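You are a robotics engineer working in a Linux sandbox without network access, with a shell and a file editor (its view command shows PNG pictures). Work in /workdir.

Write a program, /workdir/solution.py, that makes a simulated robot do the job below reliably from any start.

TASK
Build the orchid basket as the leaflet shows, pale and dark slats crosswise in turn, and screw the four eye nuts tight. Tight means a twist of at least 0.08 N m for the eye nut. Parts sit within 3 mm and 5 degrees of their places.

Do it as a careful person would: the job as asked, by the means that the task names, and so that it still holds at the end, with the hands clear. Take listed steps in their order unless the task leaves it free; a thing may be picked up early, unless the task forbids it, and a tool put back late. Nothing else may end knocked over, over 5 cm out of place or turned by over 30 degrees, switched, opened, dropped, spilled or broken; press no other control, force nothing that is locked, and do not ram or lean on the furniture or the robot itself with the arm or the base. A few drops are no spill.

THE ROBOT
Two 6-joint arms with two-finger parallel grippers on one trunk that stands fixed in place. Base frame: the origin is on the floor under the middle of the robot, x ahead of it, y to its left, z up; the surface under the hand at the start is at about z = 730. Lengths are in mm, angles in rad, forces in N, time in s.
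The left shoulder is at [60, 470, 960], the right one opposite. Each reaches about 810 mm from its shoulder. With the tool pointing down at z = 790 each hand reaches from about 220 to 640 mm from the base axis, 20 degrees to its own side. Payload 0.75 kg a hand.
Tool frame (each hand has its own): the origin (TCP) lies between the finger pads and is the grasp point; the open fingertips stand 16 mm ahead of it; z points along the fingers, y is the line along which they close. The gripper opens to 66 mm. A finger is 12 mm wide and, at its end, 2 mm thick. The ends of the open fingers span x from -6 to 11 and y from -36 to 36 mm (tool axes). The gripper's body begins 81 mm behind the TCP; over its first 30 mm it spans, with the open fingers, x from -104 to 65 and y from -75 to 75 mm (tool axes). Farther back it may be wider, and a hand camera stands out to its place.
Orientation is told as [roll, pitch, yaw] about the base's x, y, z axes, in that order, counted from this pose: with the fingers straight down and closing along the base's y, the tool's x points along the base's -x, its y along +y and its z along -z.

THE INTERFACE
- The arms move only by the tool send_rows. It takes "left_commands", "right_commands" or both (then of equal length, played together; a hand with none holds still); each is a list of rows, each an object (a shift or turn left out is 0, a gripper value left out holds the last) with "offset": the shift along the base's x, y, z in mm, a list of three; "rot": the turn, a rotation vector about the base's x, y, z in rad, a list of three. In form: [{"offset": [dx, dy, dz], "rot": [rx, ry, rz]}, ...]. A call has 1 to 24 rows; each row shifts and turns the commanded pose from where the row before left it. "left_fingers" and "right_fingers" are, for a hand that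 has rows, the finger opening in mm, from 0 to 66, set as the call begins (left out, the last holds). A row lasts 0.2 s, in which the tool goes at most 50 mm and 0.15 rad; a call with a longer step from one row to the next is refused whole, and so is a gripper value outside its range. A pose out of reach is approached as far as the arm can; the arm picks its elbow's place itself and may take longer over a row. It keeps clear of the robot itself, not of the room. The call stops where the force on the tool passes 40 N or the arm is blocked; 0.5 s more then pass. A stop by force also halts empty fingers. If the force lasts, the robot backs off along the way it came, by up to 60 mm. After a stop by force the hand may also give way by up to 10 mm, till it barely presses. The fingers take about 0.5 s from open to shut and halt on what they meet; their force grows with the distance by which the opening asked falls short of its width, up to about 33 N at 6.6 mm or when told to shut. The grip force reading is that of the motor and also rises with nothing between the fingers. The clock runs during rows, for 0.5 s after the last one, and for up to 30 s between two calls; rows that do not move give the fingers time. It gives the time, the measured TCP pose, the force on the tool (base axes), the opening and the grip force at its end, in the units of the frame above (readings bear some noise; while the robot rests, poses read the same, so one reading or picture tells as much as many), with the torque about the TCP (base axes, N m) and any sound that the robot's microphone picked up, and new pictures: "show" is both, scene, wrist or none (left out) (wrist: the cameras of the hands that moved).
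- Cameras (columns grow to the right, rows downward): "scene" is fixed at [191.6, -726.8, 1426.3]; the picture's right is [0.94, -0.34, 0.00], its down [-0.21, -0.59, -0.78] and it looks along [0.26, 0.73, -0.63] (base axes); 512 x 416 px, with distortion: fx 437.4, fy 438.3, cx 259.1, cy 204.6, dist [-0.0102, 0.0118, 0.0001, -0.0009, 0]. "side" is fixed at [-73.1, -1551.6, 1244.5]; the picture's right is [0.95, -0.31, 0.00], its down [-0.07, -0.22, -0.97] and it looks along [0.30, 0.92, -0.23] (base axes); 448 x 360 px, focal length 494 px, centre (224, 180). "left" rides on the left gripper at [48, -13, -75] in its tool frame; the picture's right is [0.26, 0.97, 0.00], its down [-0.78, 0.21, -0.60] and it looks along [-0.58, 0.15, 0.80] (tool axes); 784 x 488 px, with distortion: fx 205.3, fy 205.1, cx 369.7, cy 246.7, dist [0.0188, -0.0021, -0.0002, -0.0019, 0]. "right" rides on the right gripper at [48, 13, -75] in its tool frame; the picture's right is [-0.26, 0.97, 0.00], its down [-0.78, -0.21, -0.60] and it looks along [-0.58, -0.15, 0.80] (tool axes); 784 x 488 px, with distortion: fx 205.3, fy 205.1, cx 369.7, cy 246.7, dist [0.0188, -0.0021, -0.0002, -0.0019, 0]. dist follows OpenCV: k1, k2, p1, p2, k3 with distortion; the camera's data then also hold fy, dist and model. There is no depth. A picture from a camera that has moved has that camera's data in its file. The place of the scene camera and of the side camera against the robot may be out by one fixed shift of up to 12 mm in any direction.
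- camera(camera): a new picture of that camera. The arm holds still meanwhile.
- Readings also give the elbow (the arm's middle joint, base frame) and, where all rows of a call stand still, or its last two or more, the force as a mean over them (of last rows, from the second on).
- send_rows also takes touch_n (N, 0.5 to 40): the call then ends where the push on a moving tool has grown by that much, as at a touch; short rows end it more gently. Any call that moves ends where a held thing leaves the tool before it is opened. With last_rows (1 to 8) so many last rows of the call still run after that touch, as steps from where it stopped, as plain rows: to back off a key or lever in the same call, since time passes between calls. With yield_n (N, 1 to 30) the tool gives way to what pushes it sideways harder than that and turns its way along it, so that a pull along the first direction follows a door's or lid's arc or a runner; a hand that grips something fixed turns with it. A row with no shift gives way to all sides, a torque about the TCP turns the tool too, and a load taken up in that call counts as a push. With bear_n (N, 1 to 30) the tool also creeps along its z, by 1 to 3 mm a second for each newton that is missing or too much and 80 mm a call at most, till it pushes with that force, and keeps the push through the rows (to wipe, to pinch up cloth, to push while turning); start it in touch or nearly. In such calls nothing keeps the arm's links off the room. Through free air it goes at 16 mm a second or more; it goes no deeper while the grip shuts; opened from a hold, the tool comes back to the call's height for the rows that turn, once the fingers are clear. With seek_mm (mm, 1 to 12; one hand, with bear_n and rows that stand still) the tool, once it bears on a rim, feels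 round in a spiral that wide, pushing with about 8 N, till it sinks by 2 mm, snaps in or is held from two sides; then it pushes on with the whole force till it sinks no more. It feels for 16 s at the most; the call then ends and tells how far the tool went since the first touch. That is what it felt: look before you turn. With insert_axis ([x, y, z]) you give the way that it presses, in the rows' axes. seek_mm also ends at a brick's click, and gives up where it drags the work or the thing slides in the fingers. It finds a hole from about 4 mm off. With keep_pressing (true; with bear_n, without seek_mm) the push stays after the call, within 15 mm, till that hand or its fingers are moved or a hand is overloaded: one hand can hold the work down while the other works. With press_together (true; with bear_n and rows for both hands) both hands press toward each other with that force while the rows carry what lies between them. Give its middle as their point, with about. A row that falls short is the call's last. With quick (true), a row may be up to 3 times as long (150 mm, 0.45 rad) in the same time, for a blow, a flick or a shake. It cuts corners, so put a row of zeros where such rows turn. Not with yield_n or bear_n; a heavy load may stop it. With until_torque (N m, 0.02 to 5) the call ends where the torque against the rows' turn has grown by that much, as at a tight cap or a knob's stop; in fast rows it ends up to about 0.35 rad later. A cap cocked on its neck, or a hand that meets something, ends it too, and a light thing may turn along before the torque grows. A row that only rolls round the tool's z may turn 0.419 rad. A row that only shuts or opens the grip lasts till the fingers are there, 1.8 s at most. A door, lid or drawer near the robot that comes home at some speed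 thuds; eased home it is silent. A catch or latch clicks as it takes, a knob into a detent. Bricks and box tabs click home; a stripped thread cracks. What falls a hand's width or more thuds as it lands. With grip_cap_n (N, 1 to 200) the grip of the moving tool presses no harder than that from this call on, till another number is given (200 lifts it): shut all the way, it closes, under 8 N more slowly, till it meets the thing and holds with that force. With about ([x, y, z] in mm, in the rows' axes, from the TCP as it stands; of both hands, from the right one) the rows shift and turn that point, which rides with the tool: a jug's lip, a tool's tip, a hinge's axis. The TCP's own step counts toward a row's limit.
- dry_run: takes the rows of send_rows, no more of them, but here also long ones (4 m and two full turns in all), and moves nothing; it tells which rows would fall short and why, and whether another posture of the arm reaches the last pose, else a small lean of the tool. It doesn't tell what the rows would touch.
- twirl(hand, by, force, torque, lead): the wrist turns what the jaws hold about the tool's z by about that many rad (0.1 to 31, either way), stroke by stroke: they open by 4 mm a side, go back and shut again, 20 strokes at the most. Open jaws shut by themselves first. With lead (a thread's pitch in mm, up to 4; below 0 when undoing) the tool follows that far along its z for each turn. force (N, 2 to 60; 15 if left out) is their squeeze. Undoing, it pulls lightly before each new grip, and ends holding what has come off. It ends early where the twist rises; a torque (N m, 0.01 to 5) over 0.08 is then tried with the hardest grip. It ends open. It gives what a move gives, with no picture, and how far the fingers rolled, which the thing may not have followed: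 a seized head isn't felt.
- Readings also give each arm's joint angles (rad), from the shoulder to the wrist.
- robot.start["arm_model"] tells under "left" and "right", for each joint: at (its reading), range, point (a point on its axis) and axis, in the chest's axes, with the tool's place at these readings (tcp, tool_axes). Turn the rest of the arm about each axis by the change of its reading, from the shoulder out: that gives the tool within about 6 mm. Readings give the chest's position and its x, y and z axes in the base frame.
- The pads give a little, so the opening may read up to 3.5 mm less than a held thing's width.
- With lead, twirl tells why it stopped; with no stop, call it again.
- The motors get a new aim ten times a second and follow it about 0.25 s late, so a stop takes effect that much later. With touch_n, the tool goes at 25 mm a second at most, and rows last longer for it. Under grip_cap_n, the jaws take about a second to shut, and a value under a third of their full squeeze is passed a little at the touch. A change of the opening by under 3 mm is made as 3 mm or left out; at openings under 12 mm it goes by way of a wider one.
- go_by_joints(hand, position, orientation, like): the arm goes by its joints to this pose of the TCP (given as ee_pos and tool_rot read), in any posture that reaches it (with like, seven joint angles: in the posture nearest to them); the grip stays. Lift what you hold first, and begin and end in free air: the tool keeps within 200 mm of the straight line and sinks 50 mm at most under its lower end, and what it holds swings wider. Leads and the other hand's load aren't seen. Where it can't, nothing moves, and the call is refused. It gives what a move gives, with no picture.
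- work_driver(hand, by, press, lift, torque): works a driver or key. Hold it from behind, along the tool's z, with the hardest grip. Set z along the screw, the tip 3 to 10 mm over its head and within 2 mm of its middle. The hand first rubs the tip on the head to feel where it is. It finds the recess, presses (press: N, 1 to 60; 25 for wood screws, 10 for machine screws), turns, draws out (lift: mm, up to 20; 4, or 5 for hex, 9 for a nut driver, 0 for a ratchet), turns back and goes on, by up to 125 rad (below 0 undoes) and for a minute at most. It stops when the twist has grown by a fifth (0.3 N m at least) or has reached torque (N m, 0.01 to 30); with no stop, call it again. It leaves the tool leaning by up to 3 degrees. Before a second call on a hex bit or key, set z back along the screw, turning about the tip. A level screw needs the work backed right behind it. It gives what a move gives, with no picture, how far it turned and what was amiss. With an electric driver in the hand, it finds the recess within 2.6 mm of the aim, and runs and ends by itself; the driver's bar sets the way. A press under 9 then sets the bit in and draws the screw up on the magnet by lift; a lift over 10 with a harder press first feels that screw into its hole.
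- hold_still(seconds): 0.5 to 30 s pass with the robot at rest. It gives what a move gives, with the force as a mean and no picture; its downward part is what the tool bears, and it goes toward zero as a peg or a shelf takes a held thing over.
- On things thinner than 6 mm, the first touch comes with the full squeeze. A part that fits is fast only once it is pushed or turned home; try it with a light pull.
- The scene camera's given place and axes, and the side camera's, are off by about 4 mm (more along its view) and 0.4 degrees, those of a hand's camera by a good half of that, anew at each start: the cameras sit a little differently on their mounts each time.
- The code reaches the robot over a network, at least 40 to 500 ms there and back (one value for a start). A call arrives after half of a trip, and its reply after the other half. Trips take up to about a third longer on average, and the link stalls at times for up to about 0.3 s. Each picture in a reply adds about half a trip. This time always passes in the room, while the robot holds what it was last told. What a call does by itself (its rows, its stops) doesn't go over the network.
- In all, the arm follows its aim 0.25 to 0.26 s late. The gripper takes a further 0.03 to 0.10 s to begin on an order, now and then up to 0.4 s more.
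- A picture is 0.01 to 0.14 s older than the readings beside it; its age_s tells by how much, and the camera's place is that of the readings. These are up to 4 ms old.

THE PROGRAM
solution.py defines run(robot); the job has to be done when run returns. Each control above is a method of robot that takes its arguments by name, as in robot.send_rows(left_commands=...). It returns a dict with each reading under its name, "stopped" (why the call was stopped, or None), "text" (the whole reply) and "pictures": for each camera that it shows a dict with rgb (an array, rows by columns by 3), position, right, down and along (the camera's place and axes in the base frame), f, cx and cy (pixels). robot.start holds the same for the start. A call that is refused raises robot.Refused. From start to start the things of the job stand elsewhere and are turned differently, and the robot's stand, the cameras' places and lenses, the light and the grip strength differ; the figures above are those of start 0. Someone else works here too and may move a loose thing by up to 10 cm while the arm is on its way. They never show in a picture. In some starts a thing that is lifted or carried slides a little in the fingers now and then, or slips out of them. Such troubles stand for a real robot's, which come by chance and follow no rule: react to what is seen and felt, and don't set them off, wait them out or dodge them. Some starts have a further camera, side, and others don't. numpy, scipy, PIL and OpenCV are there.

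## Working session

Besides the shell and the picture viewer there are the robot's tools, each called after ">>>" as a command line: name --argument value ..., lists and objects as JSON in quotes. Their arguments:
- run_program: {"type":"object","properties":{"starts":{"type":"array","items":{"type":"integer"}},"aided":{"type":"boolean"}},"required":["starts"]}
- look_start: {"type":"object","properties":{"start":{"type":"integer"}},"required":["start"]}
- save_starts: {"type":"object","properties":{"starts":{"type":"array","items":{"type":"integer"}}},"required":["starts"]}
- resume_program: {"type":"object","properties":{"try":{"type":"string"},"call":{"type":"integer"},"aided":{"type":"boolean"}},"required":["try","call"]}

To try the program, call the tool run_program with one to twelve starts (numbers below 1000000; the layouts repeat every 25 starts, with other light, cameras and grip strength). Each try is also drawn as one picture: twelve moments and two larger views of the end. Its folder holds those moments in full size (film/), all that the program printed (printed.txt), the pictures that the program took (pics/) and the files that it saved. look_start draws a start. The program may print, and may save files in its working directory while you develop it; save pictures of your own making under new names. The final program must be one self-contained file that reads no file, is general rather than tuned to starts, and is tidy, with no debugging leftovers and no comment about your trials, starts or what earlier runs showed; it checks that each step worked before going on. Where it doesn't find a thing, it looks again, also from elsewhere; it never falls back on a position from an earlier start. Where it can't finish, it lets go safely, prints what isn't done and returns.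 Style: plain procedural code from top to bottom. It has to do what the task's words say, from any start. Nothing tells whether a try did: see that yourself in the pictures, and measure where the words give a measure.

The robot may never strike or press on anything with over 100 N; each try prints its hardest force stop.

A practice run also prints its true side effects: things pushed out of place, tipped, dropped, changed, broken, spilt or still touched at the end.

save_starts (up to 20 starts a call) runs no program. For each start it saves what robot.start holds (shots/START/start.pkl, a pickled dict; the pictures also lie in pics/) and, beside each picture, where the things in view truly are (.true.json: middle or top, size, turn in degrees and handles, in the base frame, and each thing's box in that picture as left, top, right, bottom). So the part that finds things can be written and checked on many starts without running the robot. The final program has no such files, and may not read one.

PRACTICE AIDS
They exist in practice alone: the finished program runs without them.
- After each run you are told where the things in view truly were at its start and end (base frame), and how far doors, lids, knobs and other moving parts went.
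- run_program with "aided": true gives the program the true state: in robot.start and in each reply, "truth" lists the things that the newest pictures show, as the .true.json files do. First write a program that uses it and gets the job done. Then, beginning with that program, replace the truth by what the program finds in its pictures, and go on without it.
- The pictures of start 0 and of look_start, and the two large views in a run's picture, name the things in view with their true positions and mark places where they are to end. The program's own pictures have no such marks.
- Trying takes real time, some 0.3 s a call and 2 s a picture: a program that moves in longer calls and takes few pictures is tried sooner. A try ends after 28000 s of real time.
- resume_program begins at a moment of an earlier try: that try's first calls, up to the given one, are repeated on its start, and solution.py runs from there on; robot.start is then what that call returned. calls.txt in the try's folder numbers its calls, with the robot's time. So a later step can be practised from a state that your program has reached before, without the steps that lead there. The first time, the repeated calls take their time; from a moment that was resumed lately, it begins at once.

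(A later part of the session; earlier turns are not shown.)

View /tmp/a.png

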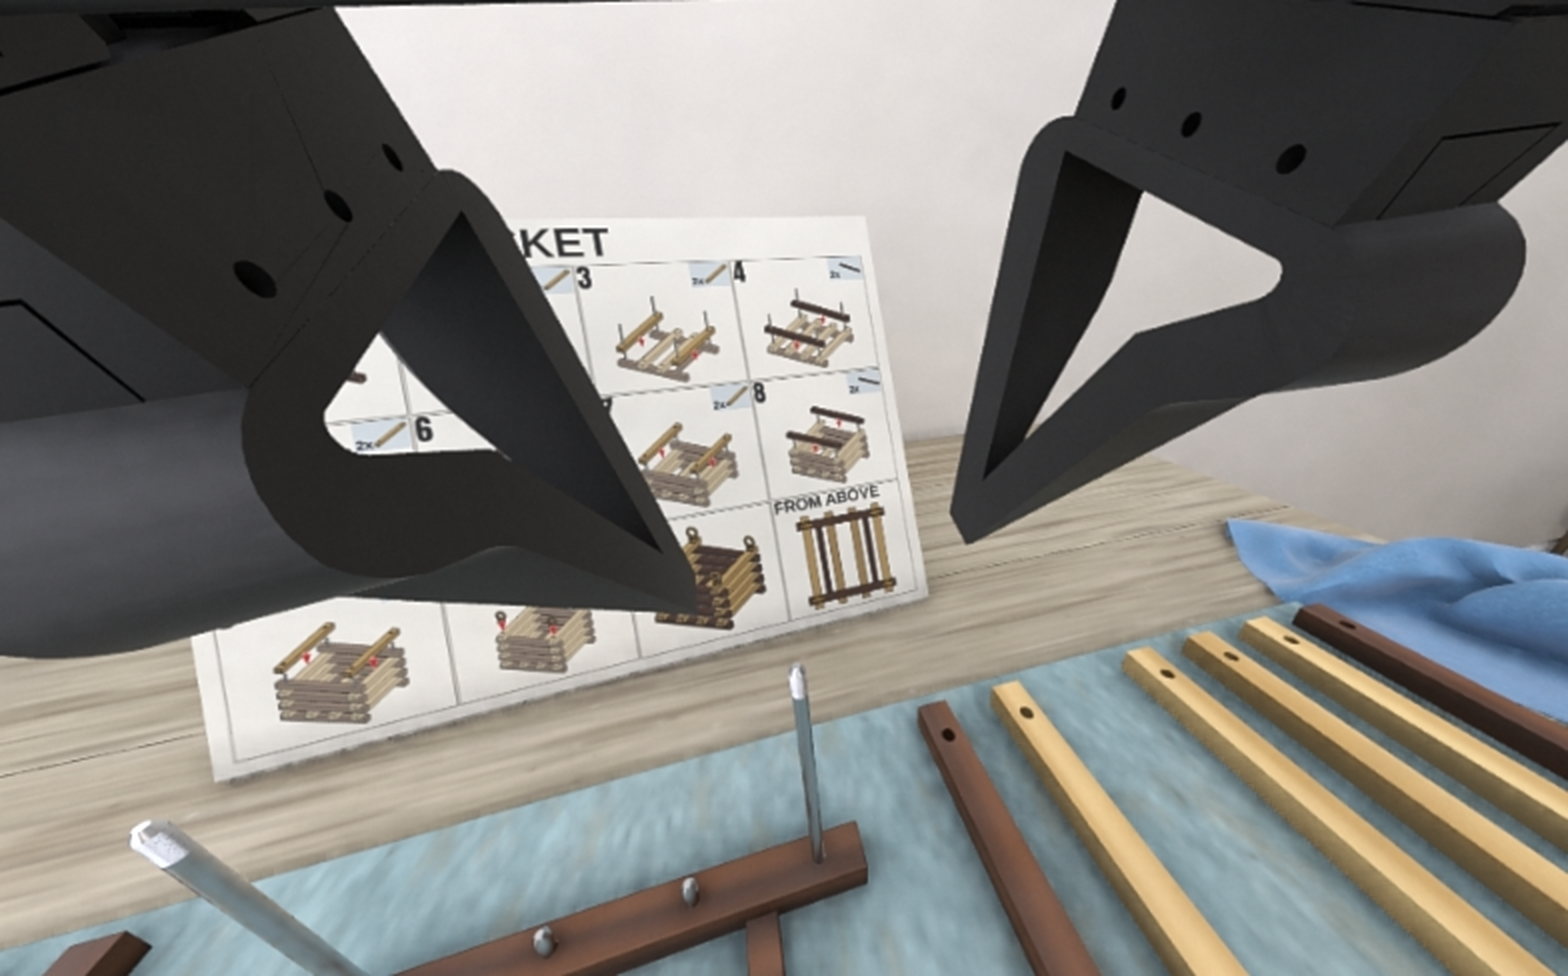

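```bash
cd /workdir; cat > dev/lib0.py <<'E'
import numpy as np, cv2, pickle, time
from scipy.spatial.transform import Rotation as Rot
R0=np.diag([-1.,1,-1])
def rpy(r,p,y): return Rot.from_euler('xyz',[r,p,y]).as_matrix()@R0
def pose(st,h): return np.array(st[h+'_ee_pos']), rpy(*st[h+'_tool_rot'])
def rv(R): return Rot.from_matrix(R).as_rotvec()
def RV(v): return Rot.from_rotvec(v).as_matrix()
class S: pass
SH={'left':np.array([60.,470,960]),'right':np.array([60.,-470,960])}
SG={'left':-1,'right':1}
L1,L2,L3,OFF=305.94,300.,200.,0.1974
def fk(h,q):
    q1,q2,_,q4,q5,q6,q7=q
    s=SG[h]
    A=RV([0,0,s*q1])
    el=SH[h]+A@np.array([np.sin(q2+OFF),0,np.cos(q2+OFF)])*L1
    B=A@RV([0,q2+q4,0])
    w=el+B[:,2]*L2
    C=B@RV([0,0,s*q5])@RV([0,q6,0])@RV([0,0,s*q7])
    return w+C[:,2]*L3,C
def ik(h,p,R):
    s=SG[h]
    w=np.array(p)-R[:,2]*L3-SH[h]
    d=np.linalg.norm(w)
    if d>L1+L2-1: return None
    az=np.arctan2(w[1],w[0])
    a=np.arctan2(np.hypot(w[0],w[1]),w[2])-np.arccos((L1**2+d*d-L2**2)/(2*L1*d))
    q2=a-OFF; q4=np.pi-np.arccos((L1**2+L2**2-d*d)/(2*L1*L2))+OFF
    B=RV([0,0,az])@RV([0,q2+q4,0])
    e=Rot.from_matrix(B.T@R).as_euler('ZYZ')
    return np.array([s*az,q2,0,q4,s*e[0],e[1],s*e[2]])
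def brief(st,h): return f"t={st['time_s']} {h} pos={st[h+'_ee_pos']} rot={st[h+'_tool_rot']} F={st[h+'_force']} T={st[h+'_torque']} w={st[h+'_grip_width']} ff={st[h+'_finger_force']} q={st[h+'_joint angles']} stop={st['stopped']}"
def init(robot):
    S.st=robot.start; S.cmd={h:pose(S.st,h) for h in SH}; S.robot=robot
def move(h,p,R,step=25,astep=0.1,quiet=False,fingers=None,**kw):
    p0,Rc=S.cmd[h]
    p=np.array(p,float)
    q=ik(h,p,R)
    assert q is not None and q[1]<1.15 and q[3]>0.45, (p,q)
    d=p-p0; r=rv(R@Rc.T)
    n=int(max(1,np.ceil(np.linalg.norm(d)/step),np.ceil(np.linalg.norm(r)/astep)))
    rows=[{'offset':list(d/n),'rot':list(r/n)}]*n
    if fingers is not None: kw[h+'_fingers']=fingers
    while rows:
        S.st=S.robot.send_rows(**{h+'_commands':rows[:24]},**kw)
        rows=rows[24:]
        if S.st['stopped']: break
    S.cmd[h]=pose(S.st,h) if S.st['stopped'] else (p,R)
    if not quiet: print('move',np.round(p,1),'dq',np.round((np.array(S.st[h+'_joint angles'])-q)*1000).astype(int),brief(S.st,h))
    return S.st
def grip(h,w,**kw):
    S.st=S.robot.send_rows(**{h+'_commands':[{'offset':[0,0,0]}]*3,h+'_fingers':w},**kw); print('grip',brief(S.st,h))
def snap(h,name):
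    r=S.robot.camera(camera=h)
    pickle.dump({'pic':r['pictures'][h],'h':h,'cmd':dict(S.cmd),'st':{k:v for k,v in S.st.items() if k!='pictures'},'r':{k:v for k,v in r.items() if k!='pictures'}},open(f'{name}.pkl','wb'))
    return r
E
cat > /tmp/t.py <<'E'
exec(open('dev/lib0.py').read())
np.set_printoptions(precision=3,suppress=True)
for n in ['a0','a3','a6','a7']:
    st=pickle.load(open(f'runs/003_start0/{n}.pkl','rb'))['st']
    for h in SH:
        p,R=pose(st,h); q=st[h+'_joint angles']; p2,R2=fk(h,q)
        print(h,p2-p,rv(R2@R.T),q,ik(h,p,R))
E
python3 /tmp/t.py
```

```text
left [ 0.607 -0.251 -0.48 ] [ 0.001  0.002 -0.   ] [0.379, -0.117, 0.0, 1.904, 0.009, 1.368, 0.377] [ 0.379 -0.121  0.     1.906  0.009  1.367  0.377]
right [ 0.086  0.143 -1.096] [-0.001  0.001  0.001] [0.897, 1.007, 0.0, 0.243, 0.0, 1.897, 0.894] None
left [ 0.049 -0.229 -0.711] [ 0.002  0.002 -0.002] [0.379, -0.119, 0.0, 1.908, 0.009, 1.368, 0.377] [ 0.378 -0.121  0.     1.908  0.01   1.368  0.378]
right [-0.109  0.393 -1.456] [-0.002  0.002  0.002] [0.812, 1.154, 0.0, 0.147, -0.389, 1.531, 0.74] None
left [ 0.112 -0.315 -0.197] [-0.001  0.001 -0.002] [0.379, -0.12, 0.0, 1.908, 0.009, 1.368, 0.377] [ 0.379 -0.121  0.     1.908  0.008  1.368  0.379]
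right [ 0.418 -0.339 -0.996] [-0.002  0.001 -0.001] [0.852, 1.154, 0.0, 0.178, -0.14, 1.618, 0.288] None
left [ 0.398 -0.388 -0.2  ] [-0.001 -0.    -0.002] [0.379, -0.12, 0.0, 1.908, 0.009, 1.367, 0.377] [ 0.379 -0.121  0.     1.909  0.008  1.368  0.379]
right [ 0.29   0.142 -0.643] [0.    0.001 0.001] [0.871, 1.18, 0.0, 0.171, -0.136, 1.876, 0.4] None
```

```bash
cd /workdir; cat >> dev/lib0.py <<'E'
def KD(p): return np.array([[p['f'],0,p['cx']],[0,p.get('fy',p['f']),p['cy']],[0,0,1.]]), np.array(p.get('dist',np.zeros(5)),float)
def camR(p): return np.array([p['right'],p['down'],p['along']],float).T
def rays(p,uv):
    K,D=KD(p); x=cv2.undistortPointsIter(np.array(uv,float).reshape(-1,1,2),K,D,None,None,(3,30,1e-9)).reshape(-1,2)
    return np.c_[x,np.ones(len(x))]
def onplane(p,uv,z):
    d=rays(p,uv)@camR(p).T; c=np.array(p['position'])
    return c+d*((z-c[2])/d[:,2])[:,None]
E
cat > /tmp/t.py <<'E'
exec(open('dev/lib0.py').read())
np.set_printoptions(precision=1,suppress=True)
d=pickle.load(open('shots/0/start.pkl','rb'))['pictures']
print(onplane(d['scene'],[[210,262],[184,155],[273,179],[230,351]],745))
print(onplane(d['scene'],np.array([[712,1222],[1250,1030],[456,428],[775,373]])/3,739))
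print(onplane(d['scene'],np.array([[903,462],[1155,737],[1330,683],[640,1240],[412,365]])/3,733))
E
python3 /tmp/t.py
```

```text
[[ 311.1  -82.6  745. ]
 [ 347.8  350.1  745. ]
 [ 546.2  153.9  745. ]
 [ 289.9 -301.2  745. ]]
[[ 272.7 -397.9  739. ]
 [ 611.  -396.1  739. ]
 [ 272.6  460.   739. ]
 [ 613.3  458.6  739. ]]
[[ 675.1  258.7  733. ]
 [ 698.2 -155.8  733. ]
 [ 861.7 -150.1  733. ]
 [ 234.7 -391.4  733. ]
 [ 248.8  619.9  733. ]]
```

```bash
cd /workdir; cat dev/lib0.py > solution.py; cat >> solution.py <<'E'
def run(robot):
    init(robot)
    h='left'
    move('right',[300,-330,980],rpy(0,0,0))
    move(h,[420,260,980],rpy(0,0,0))
    move(h,[660,170,900],rpy(0,-0.9,0)); snap(h,'leaf0')
    move(h,[665,100,930],rpy(0,-1.1,0)); snap(h,'leaf1')
    move(h,[620,30,940],rpy(0,-1.0,-0.3)); snap(h,'leaf2')
    move(h,[440,160,930],rpy(0,0,0)); snap(h,'base0')
    move(h,[440,110,890],rpy(0,0,0)); snap(h,'base1')
    move(h,[420,110,885],rpy(0,0,-0.8)); snap(h,'base2')
    move(h,[400,100,885],rpy(0,0,-1.57)); snap(h,'base3')
    move(h,[350,350,900],rpy(0,0,0)); snap(h,'nut0')
    move(h,[350,350,820],rpy(0,0,0)); snap(h,'nut1')
    move(h,[350,350,780],rpy(0,0,0)); snap(h,'nut2')
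    move(h,[350,350,780],rpy(0,0,-0.8)); snap(h,'nut3')
    move(h,[350,350,780],rpy(0,0,-1.6)); snap(h,'nut4')
    move(h,[350,350,780],rpy(0,0,0.8)); snap(h,'nut5')
    move(h,[350,350,780],rpy(0,0,1.6)); snap(h,'nut6')
    move(h,[350,350,860],rpy(0,0,0))
    move(h,[495,351,860],rpy(0,0,0)); snap(h,'slat0')
    move(h,[495,351,800],rpy(0,0,0)); snap(h,'slat1')
    grip(h,36); snap(h,'slat2')
    grip(h,16); snap(h,'slat3')
    grip(h,0); snap(h,'slat4')
    grip(h,66)
    move(h,[495,351,900],rpy(0,0,0))
E
```

```text
(no output)
```

>>> run_program --starts '[0]'

```text
start 0: the program ran to its end; ended at 63 s after 44 calls; force stops 0; side effects: none; picture: runs/004_start0/film.png
truly, at the start (base frame, mm): basket base middle [490.0, 30.0, 798.0], turned -90.0 degrees; pale slat middle [435.0, 176.0, 746.0], turned 179.0 degrees; pale slat middle [391.0, -237.0, 746.0], turned 99.0 degrees; pale slat middle [520.0, 351.0, 746.0], turned 0.0 degrees; pale slat middle [357.0, 30.0, 746.0], turned -90.0 degrees; dark slat middle [520.0, -115.0, 746.0], turned 0.0 degrees; dark slat middle [520.0, 307.0, 746.0], turned 0.0 degrees; pale slat middle [520.0, -159.0, 746.0], turned 0.0 degrees; pale slat middle [520.0, 395.0, 746.0], turned 0.0 degrees; dark slat middle [313.0, 30.0, 746.0], turned -90.0 degrees; dark slat middle [520.0, 263.0, 746.0], turned 0.0 degrees; pale slat middle [520.0, -291.0, 746.0], turned 0.0 degrees; pale slat middle [428.0, 434.0, 746.0], turned -6.0 degrees; dark slat middle [520.0, 219.0, 746.0], turned 0.0 degrees; dark slat middle [520.0, -379.0, 746.0], turned 0.0 degrees; pale slat middle [520.0, -247.0, 746.0], turned 0.0 degrees
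truly, at the end (base frame, mm): basket base middle [490.0, 30.0, 798.0], turned -90.0 degrees; pale slat middle [435.0, 176.0, 746.0], turned 179.0 degrees; pale slat middle [391.0, -237.0, 746.0], turned 99.0 degrees; pale slat middle [520.0, 351.0, 746.0], turned 0.0 degrees; pale slat middle [357.0, 30.0, 746.0], turned -90.0 degrees; dark slat middle [520.0, -115.0, 746.0], turned 0.0 degrees; dark slat middle [520.0, 307.0, 746.0], turned 0.0 degrees; pale slat middle [520.0, -159.0, 746.0], turned 0.0 degrees; pale slat middle [520.0, 395.0, 746.0], turned 0.0 degrees; dark slat middle [313.0, 30.0, 746.0], turned -90.0 degrees; dark slat middle [520.0, 263.0, 746.0], turned 0.0 degrees; pale slat middle [520.0, -291.0, 746.0], turned 0.0 degrees; pale slat middle [428.0, 434.0, 746.0], turned -6.0 degrees; dark slat middle [520.0, 219.0, 746.0], turned 0.0 degrees; dark slat middle [520.0, -379.0, 746.0], turned 0.0 degrees; pale slat middle [520.0, -247.0, 746.0], turned 0.0 degrees
7, -0.004, -0.794] F=[-5.2, 2.6, 2.5] T=[-0.08, -0.21, 0.04] w=65.9 ff=0.1 q=[0.382, 0.281, 0.0, 2.258, 0.03, 0.607, -0.438] stop=None
move [350. 350. 780.] dq [-10 -15   0  -4  26  37 -26] t=35.8 left pos=[347.0, 351.3, 785.5] rot=[-0.023, -0.009, -1.593] F=[-4.0, 1.7, 3.7] T=[0.02, 0.14, 0.05] w=65.9 ff=0.2 q=[0.382, 0.286, 0.0, 2.244, 0.026, 0.63, -1.234] stop=None
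move [350. 350. 780.] dq [  6 -13   0  14  -7  -3   5] t=42.8 left pos=[346.6, 350.7, 782.2] rot=[-0.002, -0.005, 0.794] F=[4.2, -2.0, -1.9] T=[-0.02, -0.13, -0.03] w=65.9 ff=0.0 q=[0.398, 0.288, 0.0, 2.262, -0.007, 0.59, 1.197] stop=None
move [350. 350. 780.] dq [  9 -13   0   9 -28  13  26] t=45.7 left pos=[345.8, 352.1, 783.1] rot=[0.002, -0.019, 1.594] F=[-4.7, 2.8, 0.5] T=[-0.06, -0.03, 0.02] w=65.9 ff=0.0 q=[0.401, 0.288, 0.0, 2.257, -0.028, 0.606, 2.018] stop=None
move [350. 350. 860.] dq [-3  7  0 14  9 -1 -3] t=50.0 left pos=[343.4, 352.4, 854.6] rot=[0.002, 0.023, 0.007] F=[-0.7, 0.4, -6.5] T=[-0.12, -0.21, 0.07] w=65.9 ff=0.2 q=[0.389, 0.091, 0.0, 2.204, 0.009, 0.867, 0.389] stop=None
move [495. 351. 860.] dq [ -3 -13   0  23   9 -11  -7] t=52.0 left pos=[490.4, 352.3, 860.5] rot=[-0.007, 0.0, 0.002] F=[-11.3, 2.8, -1.0] T=[-0.06, -0.2, 0.02] w=65.9 ff=0.1 q=[0.264, 0.447, 0.0, 1.628, 0.009, 1.066, 0.26] stop=None
move [495. 351. 800.] dq [ -5 -15   0   9   9  -2  -7] t=53.7 left pos=[494.5, 351.7, 805.6] rot=[-0.009, -0.007, 0.003] F=[2.3, -1.6, 3.9] T=[0.11, 0.2, -0.03] w=65.9 ff=0.2 q=[0.262, 0.552, 0.0, 1.66, 0.009, 0.922, 0.26] stop=None
grip t=55.7 left pos=[494.0, 351.7, 804.4] rot=[-0.009, -0.007, 0.003] F=[0.0, 0.9, 3.0] T=[0.06, 0.24, -0.01] w=35.8 ff=0.0 q=[0.264, 0.553, 0.0, 1.662, 0.009, 0.92, 0.26] stop=None
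grip t=57.6 left pos=[493.7, 351.7, 804.0] rot=[-0.009, -0.005, 0.004] F=[-0.2, 0.7, 1.8] T=[0.03, 0.04, 0.0] w=16.0 ff=0.0 q=[0.264, 0.553, 0.0, 1.662, 0.009, 0.92, 0.26] stop=None
grip t=59.5 left pos=[493.3, 351.8, 803.6] rot=[-0.009, -0.005, 0.004] F=[0.0, 0.1, 3.5] T=[0.03, 0.05, -0.03] w=0.0 ff=25.4 q=[0.264, 0.553, 0.0, 1.663, 0.009, 0.92, 0.26] stop=None
grip t=61.7 left pos=[493.0, 351.7, 802.6] rot=[-0.007, -0.002, 0.003] F=[-5.2, 0.8, 1.9] T=[-0.06, -0.22, 0.02] w=65.9 ff=0.1 q=[0.264, 0.557, 0.0, 1.662, 0.009, 0.92, 0.26] stop=None
move [495. 351. 900.] dq [-3 23  0 21 10 -9 -7] t=63.2 left pos=[488.4, 352.5, 884.6] rot=[0.0, 0.037, 0.002] F=[-1.4, 0.0, -6.0] T=[0.0, -0.19, -0.03] w=65.9 ff=0.1 q=[0.264, 0.426, 0.0, 1.573, 0.01, 1.178, 0.26] stop=None
```

```bash
cd /workdir; cut -c1-200 runs/004_start0/printed.txt | head -14; cat > dev/mont.py <<'E'
import sys,pickle,numpy as np,cv2
def load(f):
    if f.endswith('.pkl'): return pickle.load(open(f,'rb'))['pic']['rgb'][...,::-1].copy()
    return cv2.imread(f)
def mont(ims,cols,out='/tmp/a.png'):
    h=max(i.shape[0] for i in ims); w=max(i.shape[1] for i in ims)
    rows=(len(ims)+cols-1)//cols
    W=np.zeros((rows*h,cols*w,3),np.uint8)
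    for k,i in enumerate(ims): W[k//cols*h:k//cols*h+i.shape[0],k%cols*w:k%cols*w+i.shape[1]]=i
    cv2.imwrite(out,W)
if __name__=='__main__':
    out,cols=sys.argv[1],int(sys.argv[2])
    ims=[]
    for f in sys.argv[3:]:
        i=load(f); cv2.putText(i,f.split('/')[-1],(5,20),0,0.6,(0,0,255),2); ims.append(i)
    mont(ims,cols,out)
E
R=runs/004_start0
python3 - <<'E'
import sys; sys.path.insert(0,'dev')
from mont import *
ims=[cv2.resize(load(f'runs/004_start0/leaf{i}.pkl')[::-1,::-1],None,fx=1.6,fy=1.6,interpolation=cv2.INTER_CUBIC) for i in (0,2)]
mont(ims,1,'/tmp/a.png')
E
python3 dev/mont.py /tmp/b.png 2 $R/base?.pkl $R/slat[1-4].pkl
```

```text
move [ 300. -330.  980.] dq [  4   6   0 -27   7  19   3] t=2.7 right pos=[301.8, -326.0, 986.2] rot=[0.007, 0.002, -0.002] F=[8.9, 5.7, 0.8] T=[0.07, -0.3, 0.02] w=65.9 ff=0.0 q=[0.532, -0.223, 0.0, 
move [420. 260. 980.] dq [  1 -14   0   3   3  -1   3] t=4.8 left pos=[418.0, 260.0, 985.0] rot=[-0.007, -0.009, 0.002] F=[1.8, -1.2, 4.2] T=[0.17, 0.16, -0.02] w=65.9 ff=0.0 q=[0.529, 0.202, 0.0, 1.5
move [660. 170. 900.] dq [ -7  -3   0  23   3 -14   0] t=7.8 left pos=[658.0, 174.8, 893.9] rot=[0.002, -0.888, -0.002] F=[-11.8, 8.0, 1.3] T=[0.08, 0.14, 0.2] w=65.9 ff=0.1 q=[0.588, 0.782, 0.0, 1.16
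move [665. 100. 930.] dq [ -4 -14   0  47 -18 -24  21] t=9.7 left pos=[661.7, 103.1, 923.4] rot=[0.007, -1.091, -0.019] F=[-13.2, 12.3, 3.6] T=[-0.11, 0.04, -0.17] w=65.9 ff=0.0 q=[0.71, 0.901, 0.0, 0
move [620.  30. 940.] dq [-3 45  0 14 -4 -8  1] t=11.7 left pos=[618.4, 33.9, 903.8] rot=[0.044, -0.955, -0.339] F=[-0.1, 1.0, -4.1] T=[0.22, 0.05, 0.16] w=65.9 ff=0.2 q=[0.771, 0.897, 0.0, 0.949, -0.
move [440. 160. 930.] dq [  4  29   0  -3   2 -10   2] t=15.0 left pos=[439.7, 157.6, 916.5] rot=[0.009, 0.012, 0.0] F=[11.2, -10.8, -1.3] T=[-0.09, -0.19, 0.01] w=65.9 ff=0.1 q=[0.688, 0.532, 0.0, 1.
move [440. 110. 890.] dq [ -2 -16   0  25   3  -8  -4] t=16.7 left pos=[437.2, 113.8, 891.2] rot=[-0.002, 0.004, 0.0] F=[-10.5, 10.6, -0.9] T=[0.17, 0.12, -0.04] w=65.9 ff=0.1 q=[0.756, 0.646, 0.0, 1.
move [420. 110. 885.] dq [-7 28  0  3 16  2 -8] t=19.5 left pos=[418.1, 113.2, 871.0] rot=[-0.016, 0.031, -0.794] F=[12.2, -11.4, -1.7] T=[0.19, 0.12, -0.02] w=65.9 ff=0.0 q=[0.778, 0.641, 0.0, 1.251,
move [400. 100. 885.] dq [-11  39   0 -16  23  20 -10] t=22.2 left pos=[398.8, 102.9, 870.4] rot=[-0.045, 0.018, -1.562] F=[12.6, -11.7, -2.0] T=[0.15, 0.11, 0.03] w=65.9 ff=0.0 q=[0.817, 0.628, 0.0, 
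move [350. 350. 900.] dq [ -5  12   0  -4  12   3 -22] t=26.5 left pos=[349.5, 349.4, 897.3] rot=[-0.005, 0.014, -0.011] F=[8.9, -4.9, -1.9] T=[0.02, 0.24, 0.01] w=65.9 ff=0.0 q=[0.387, 0.012, 0.0, 2.
move [350. 350. 820.] dq [ -5 -24   0  -4  14  14 -13] t=28.5 left pos=[352.1, 348.8, 829.0] rot=[-0.014, -0.012, 0.002] F=[2.8, 0.1, 4.6] T=[0.07, 0.17, -0.05] w=65.9 ff=0.0 q=[0.387, 0.161, 0.0, 2.2
move [350. 350. 780.] dq [ -5 -30   0   9  16   6 -13] t=30.0 left pos=[350.0, 349.7, 788.3] rot=[-0.014, -0.012, 0.005] F=[1.4, -0.1, 4.3] T=[0.1, 0.17, -0.04] w=65.9 ff=0.0 q=[0.387, 0.271, 0.0, 2.2
move [350. 350. 780.] dq [-10 -20   0  10  30  14 -30] t=32.8 left pos=[346.0, 351.2, 784.7] rot=[-0.017, -0.004, -0.794] F=[-5.2, 2.6, 2.5] T=[-0.08, -0.21, 0.04] w=65.9 ff=0.1 q=[0.382, 0.281, 0.0, 
move [350. 350. 780.] dq [-10 -15   0  -4  26  37 -26] t=35.8 left pos=[347.0, 351.3, 785.5] rot=[-0.023, -0.009, -1.593] F=[-4.0, 1.7, 3.7] T=[0.02, 0.14, 0.05] w=65.9 ff=0.2 q=[0.382, 0.286, 0.0, 2.
```

View /tmp/a.png

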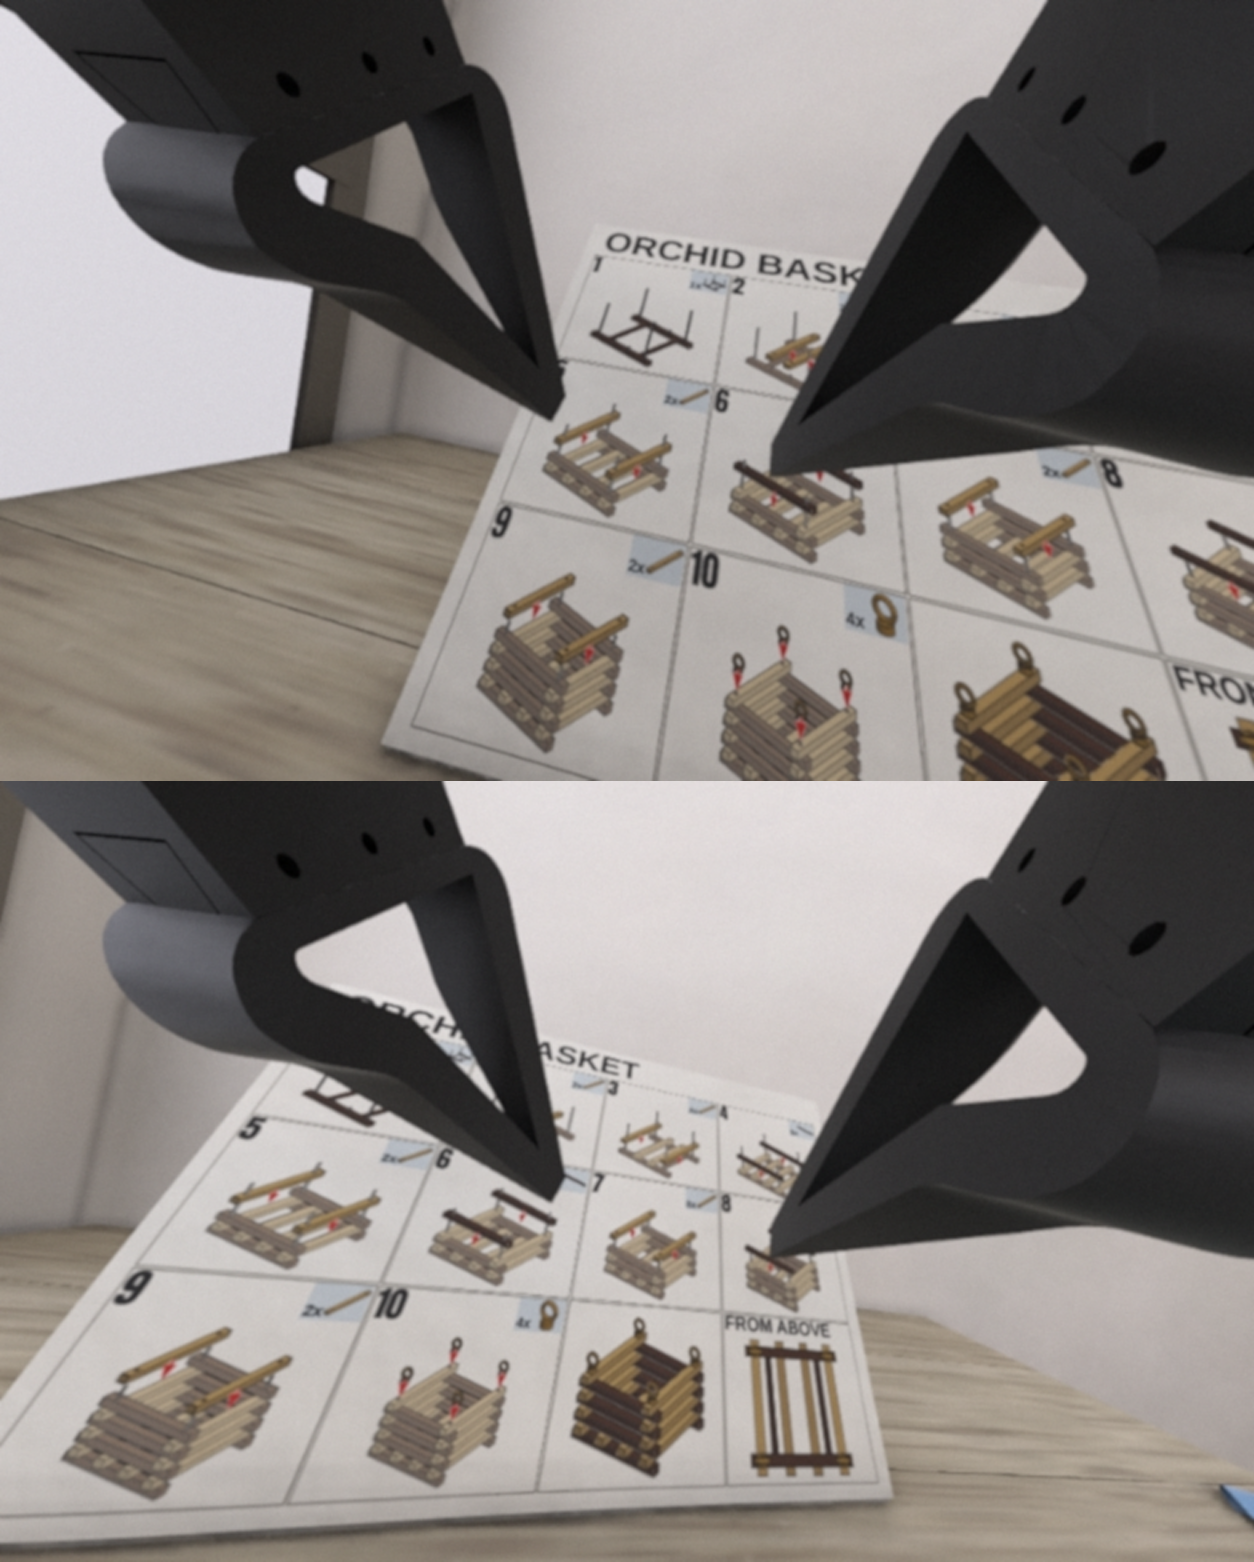

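View /tmp/b.png

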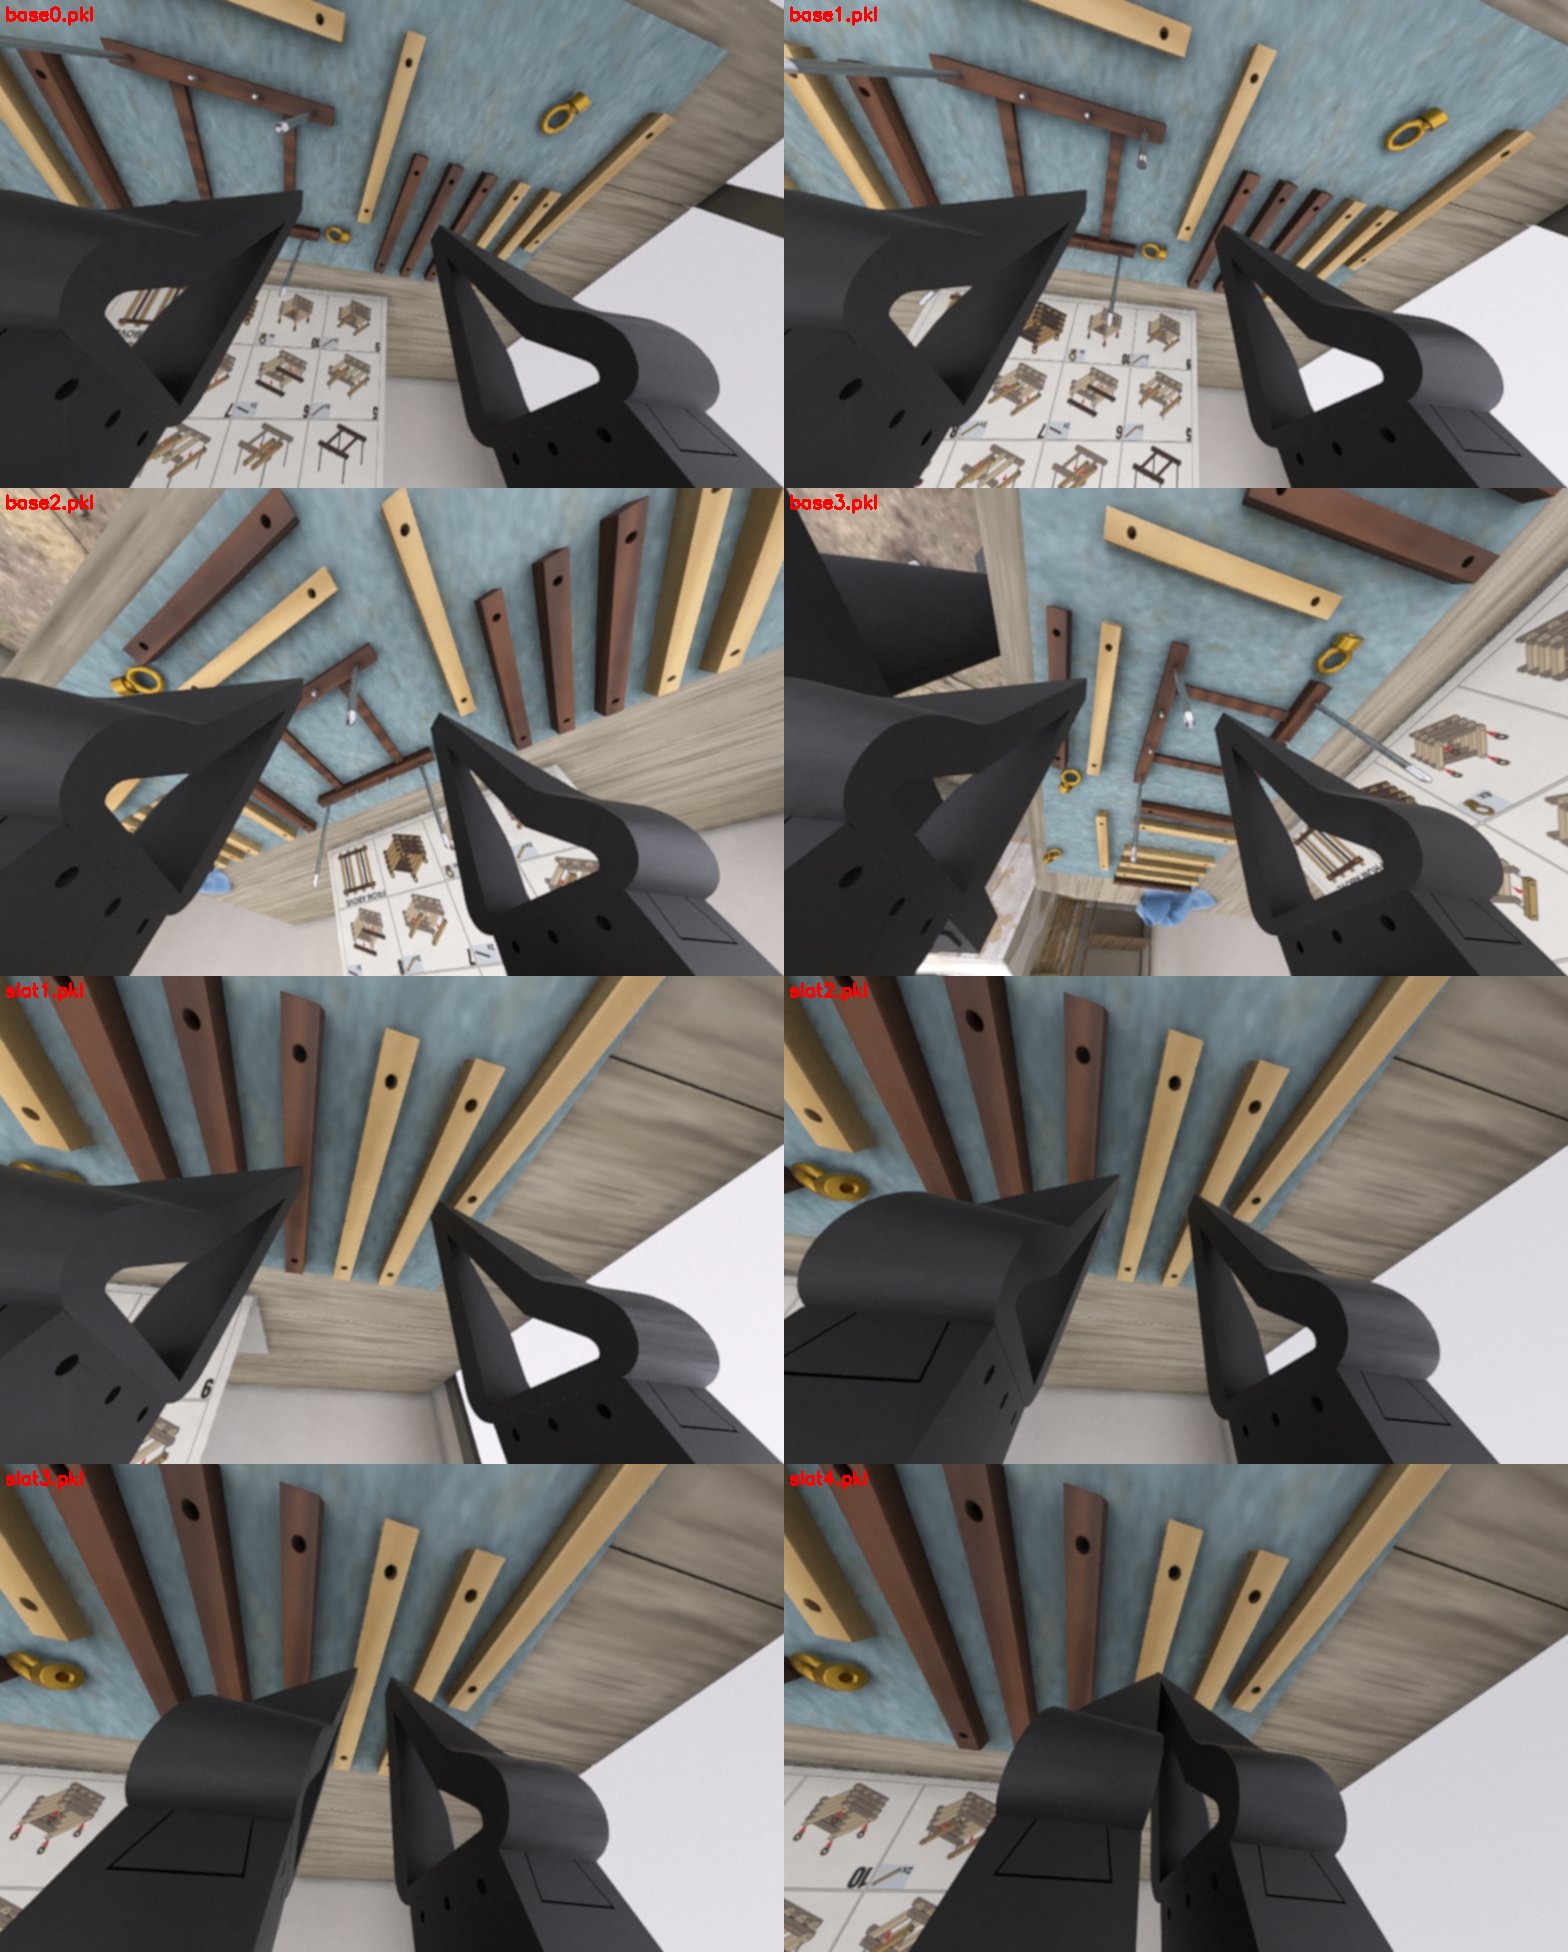

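```bash
cd /workdir; python3 - <<'E'
import sys; sys.path.insert(0,'dev')
from mont import *
ims=[cv2.resize(load(f'runs/004_start0/nut{i}.pkl')[80:260,280:480],None,fx=2.5,fy=2.5,interpolation=cv2.INTER_CUBIC) for i in (1,2,3,4,5,6)]
mont(ims,3,'/tmp/a.png')
E
```

```text
(no output)
```

View /tmp/a.png

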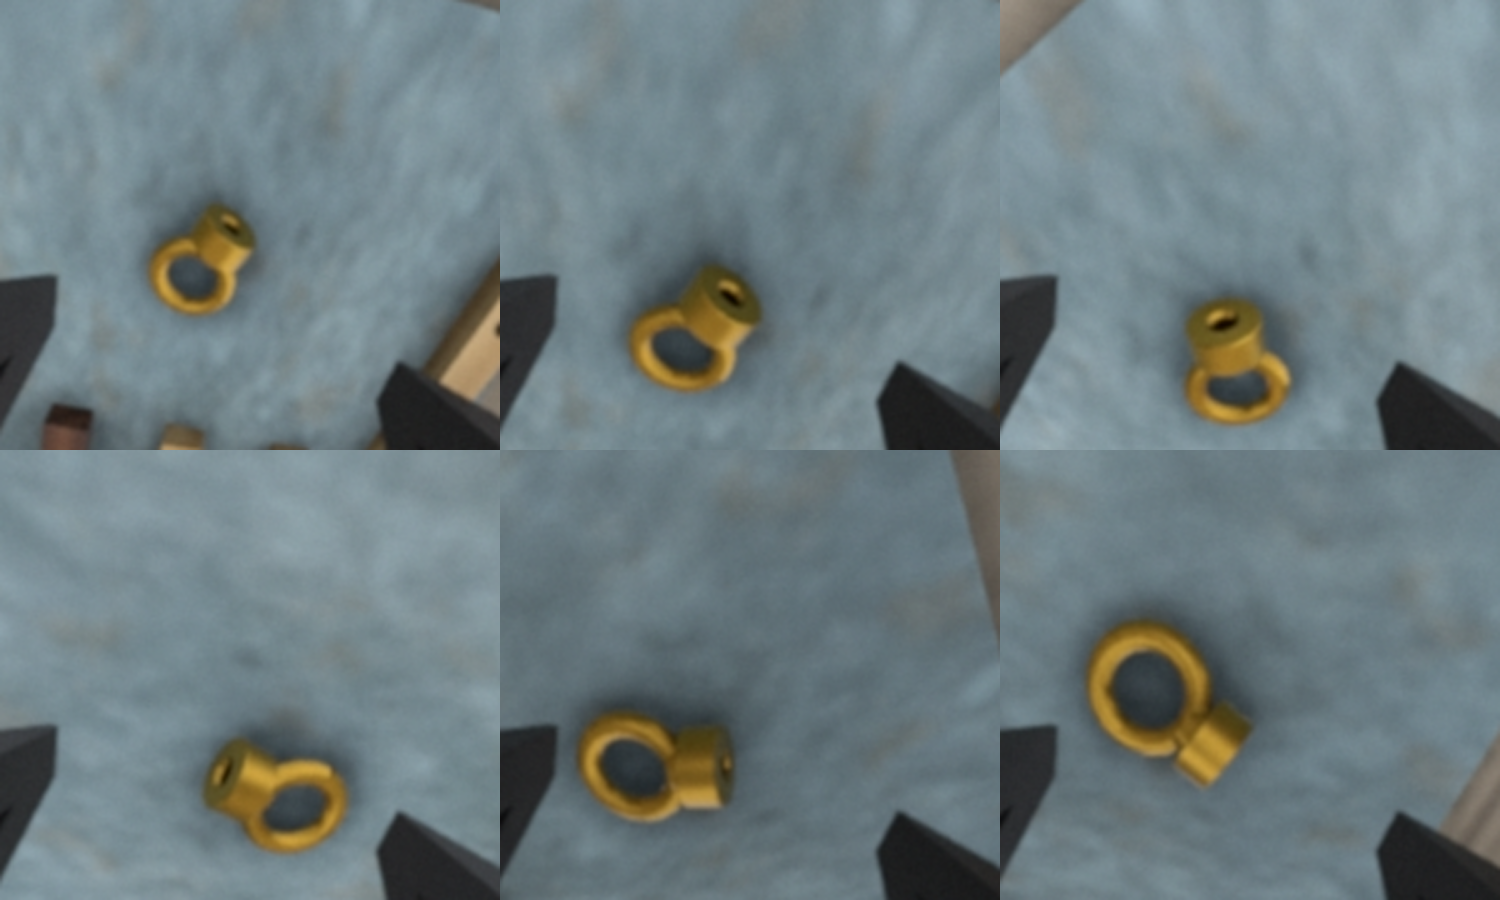

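```bash
cd /workdir; python3 - <<'E'
import sys; sys.path.insert(0,'dev')
from mont import *
ims=[]
for s in range(1,31):
    h='left' if s%2 else 'right'
    ims.append(cv2.resize(load(f'shots/{s}/pics/000_{h}.png')[:330],None,fx=0.5,fy=0.5,interpolation=cv2.INTER_AREA))
mont(ims,5,'/tmp/a.png')
E
```

```text
(no output)
```

View /tmp/a.png

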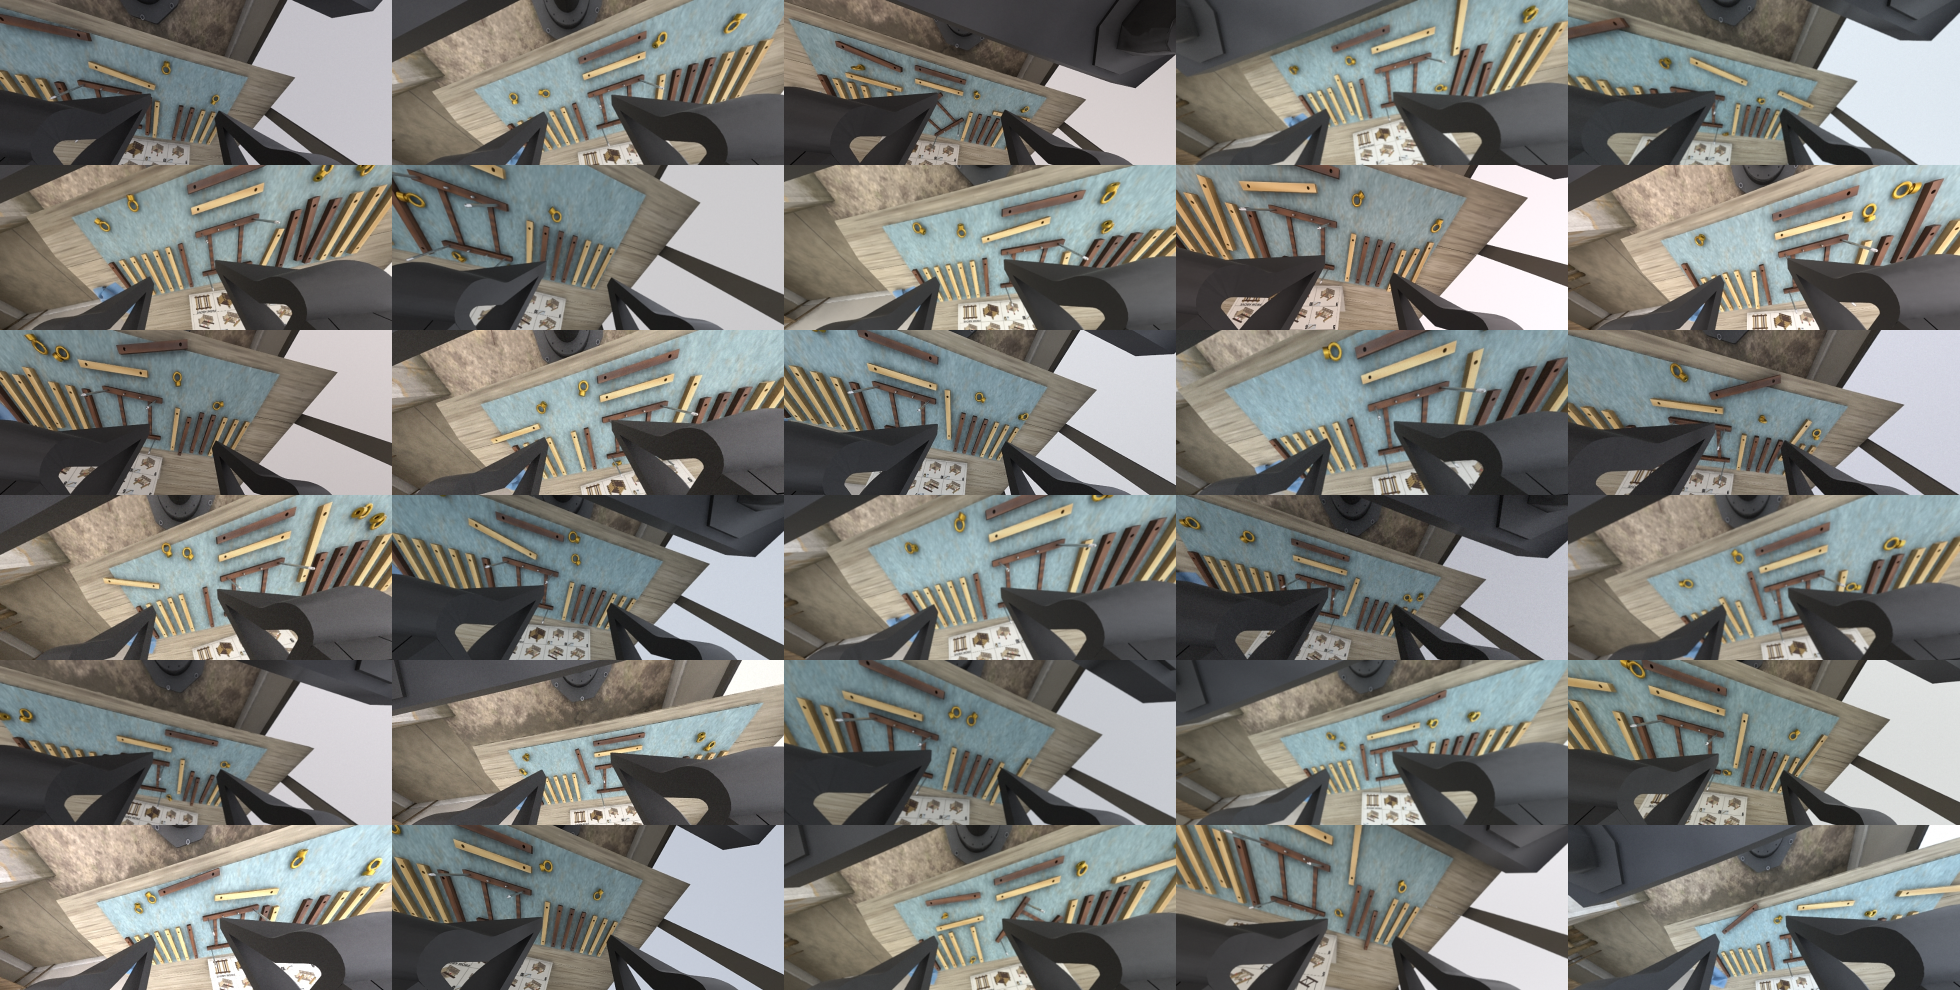

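```bash
cd /workdir; python3 - <<'E'
import sys; sys.path.insert(0,'dev')
from mont import *
ims=[]
for s,h in [(0,'left'),(0,'right'),(9,'left'),(10,'right'),(26,'right'),(27,'left'),(14,'right'),(30,'right')]:
    im=cv2.GaussianBlur(load(f'shots/{s}/pics/000_{h}.png')[:300].astype(np.float32),(0,0),0.8)
    L=np.log(im+4)
    a=L[...,2]-L[...,1]; b=L[...,1]-L[...,0]
    W=np.full((400,400,3),255,np.uint8)
    for v in np.arange(-0.4,1.7,0.2):
        x=int((v+0.5)*300); cv2.line(W,(x,0),(x,400),(200,200,200) if abs(v)>0.01 else (0,0,0))
        y=int(399-(v+0.4)*200); cv2.line(W,(0,y),(400,y),(200,200,200) if abs(v)>0.01 else (0,0,0))
    x=np.clip((a+0.5)*300,0,399).astype(int); y=np.clip(399-(b+0.4)*200,0,399).astype(int)
    W[y,x]=im.astype(np.uint8)
    ims.append(W)
mont(ims,4,'/tmp/a.png')
E
```

```text
(no output)
```

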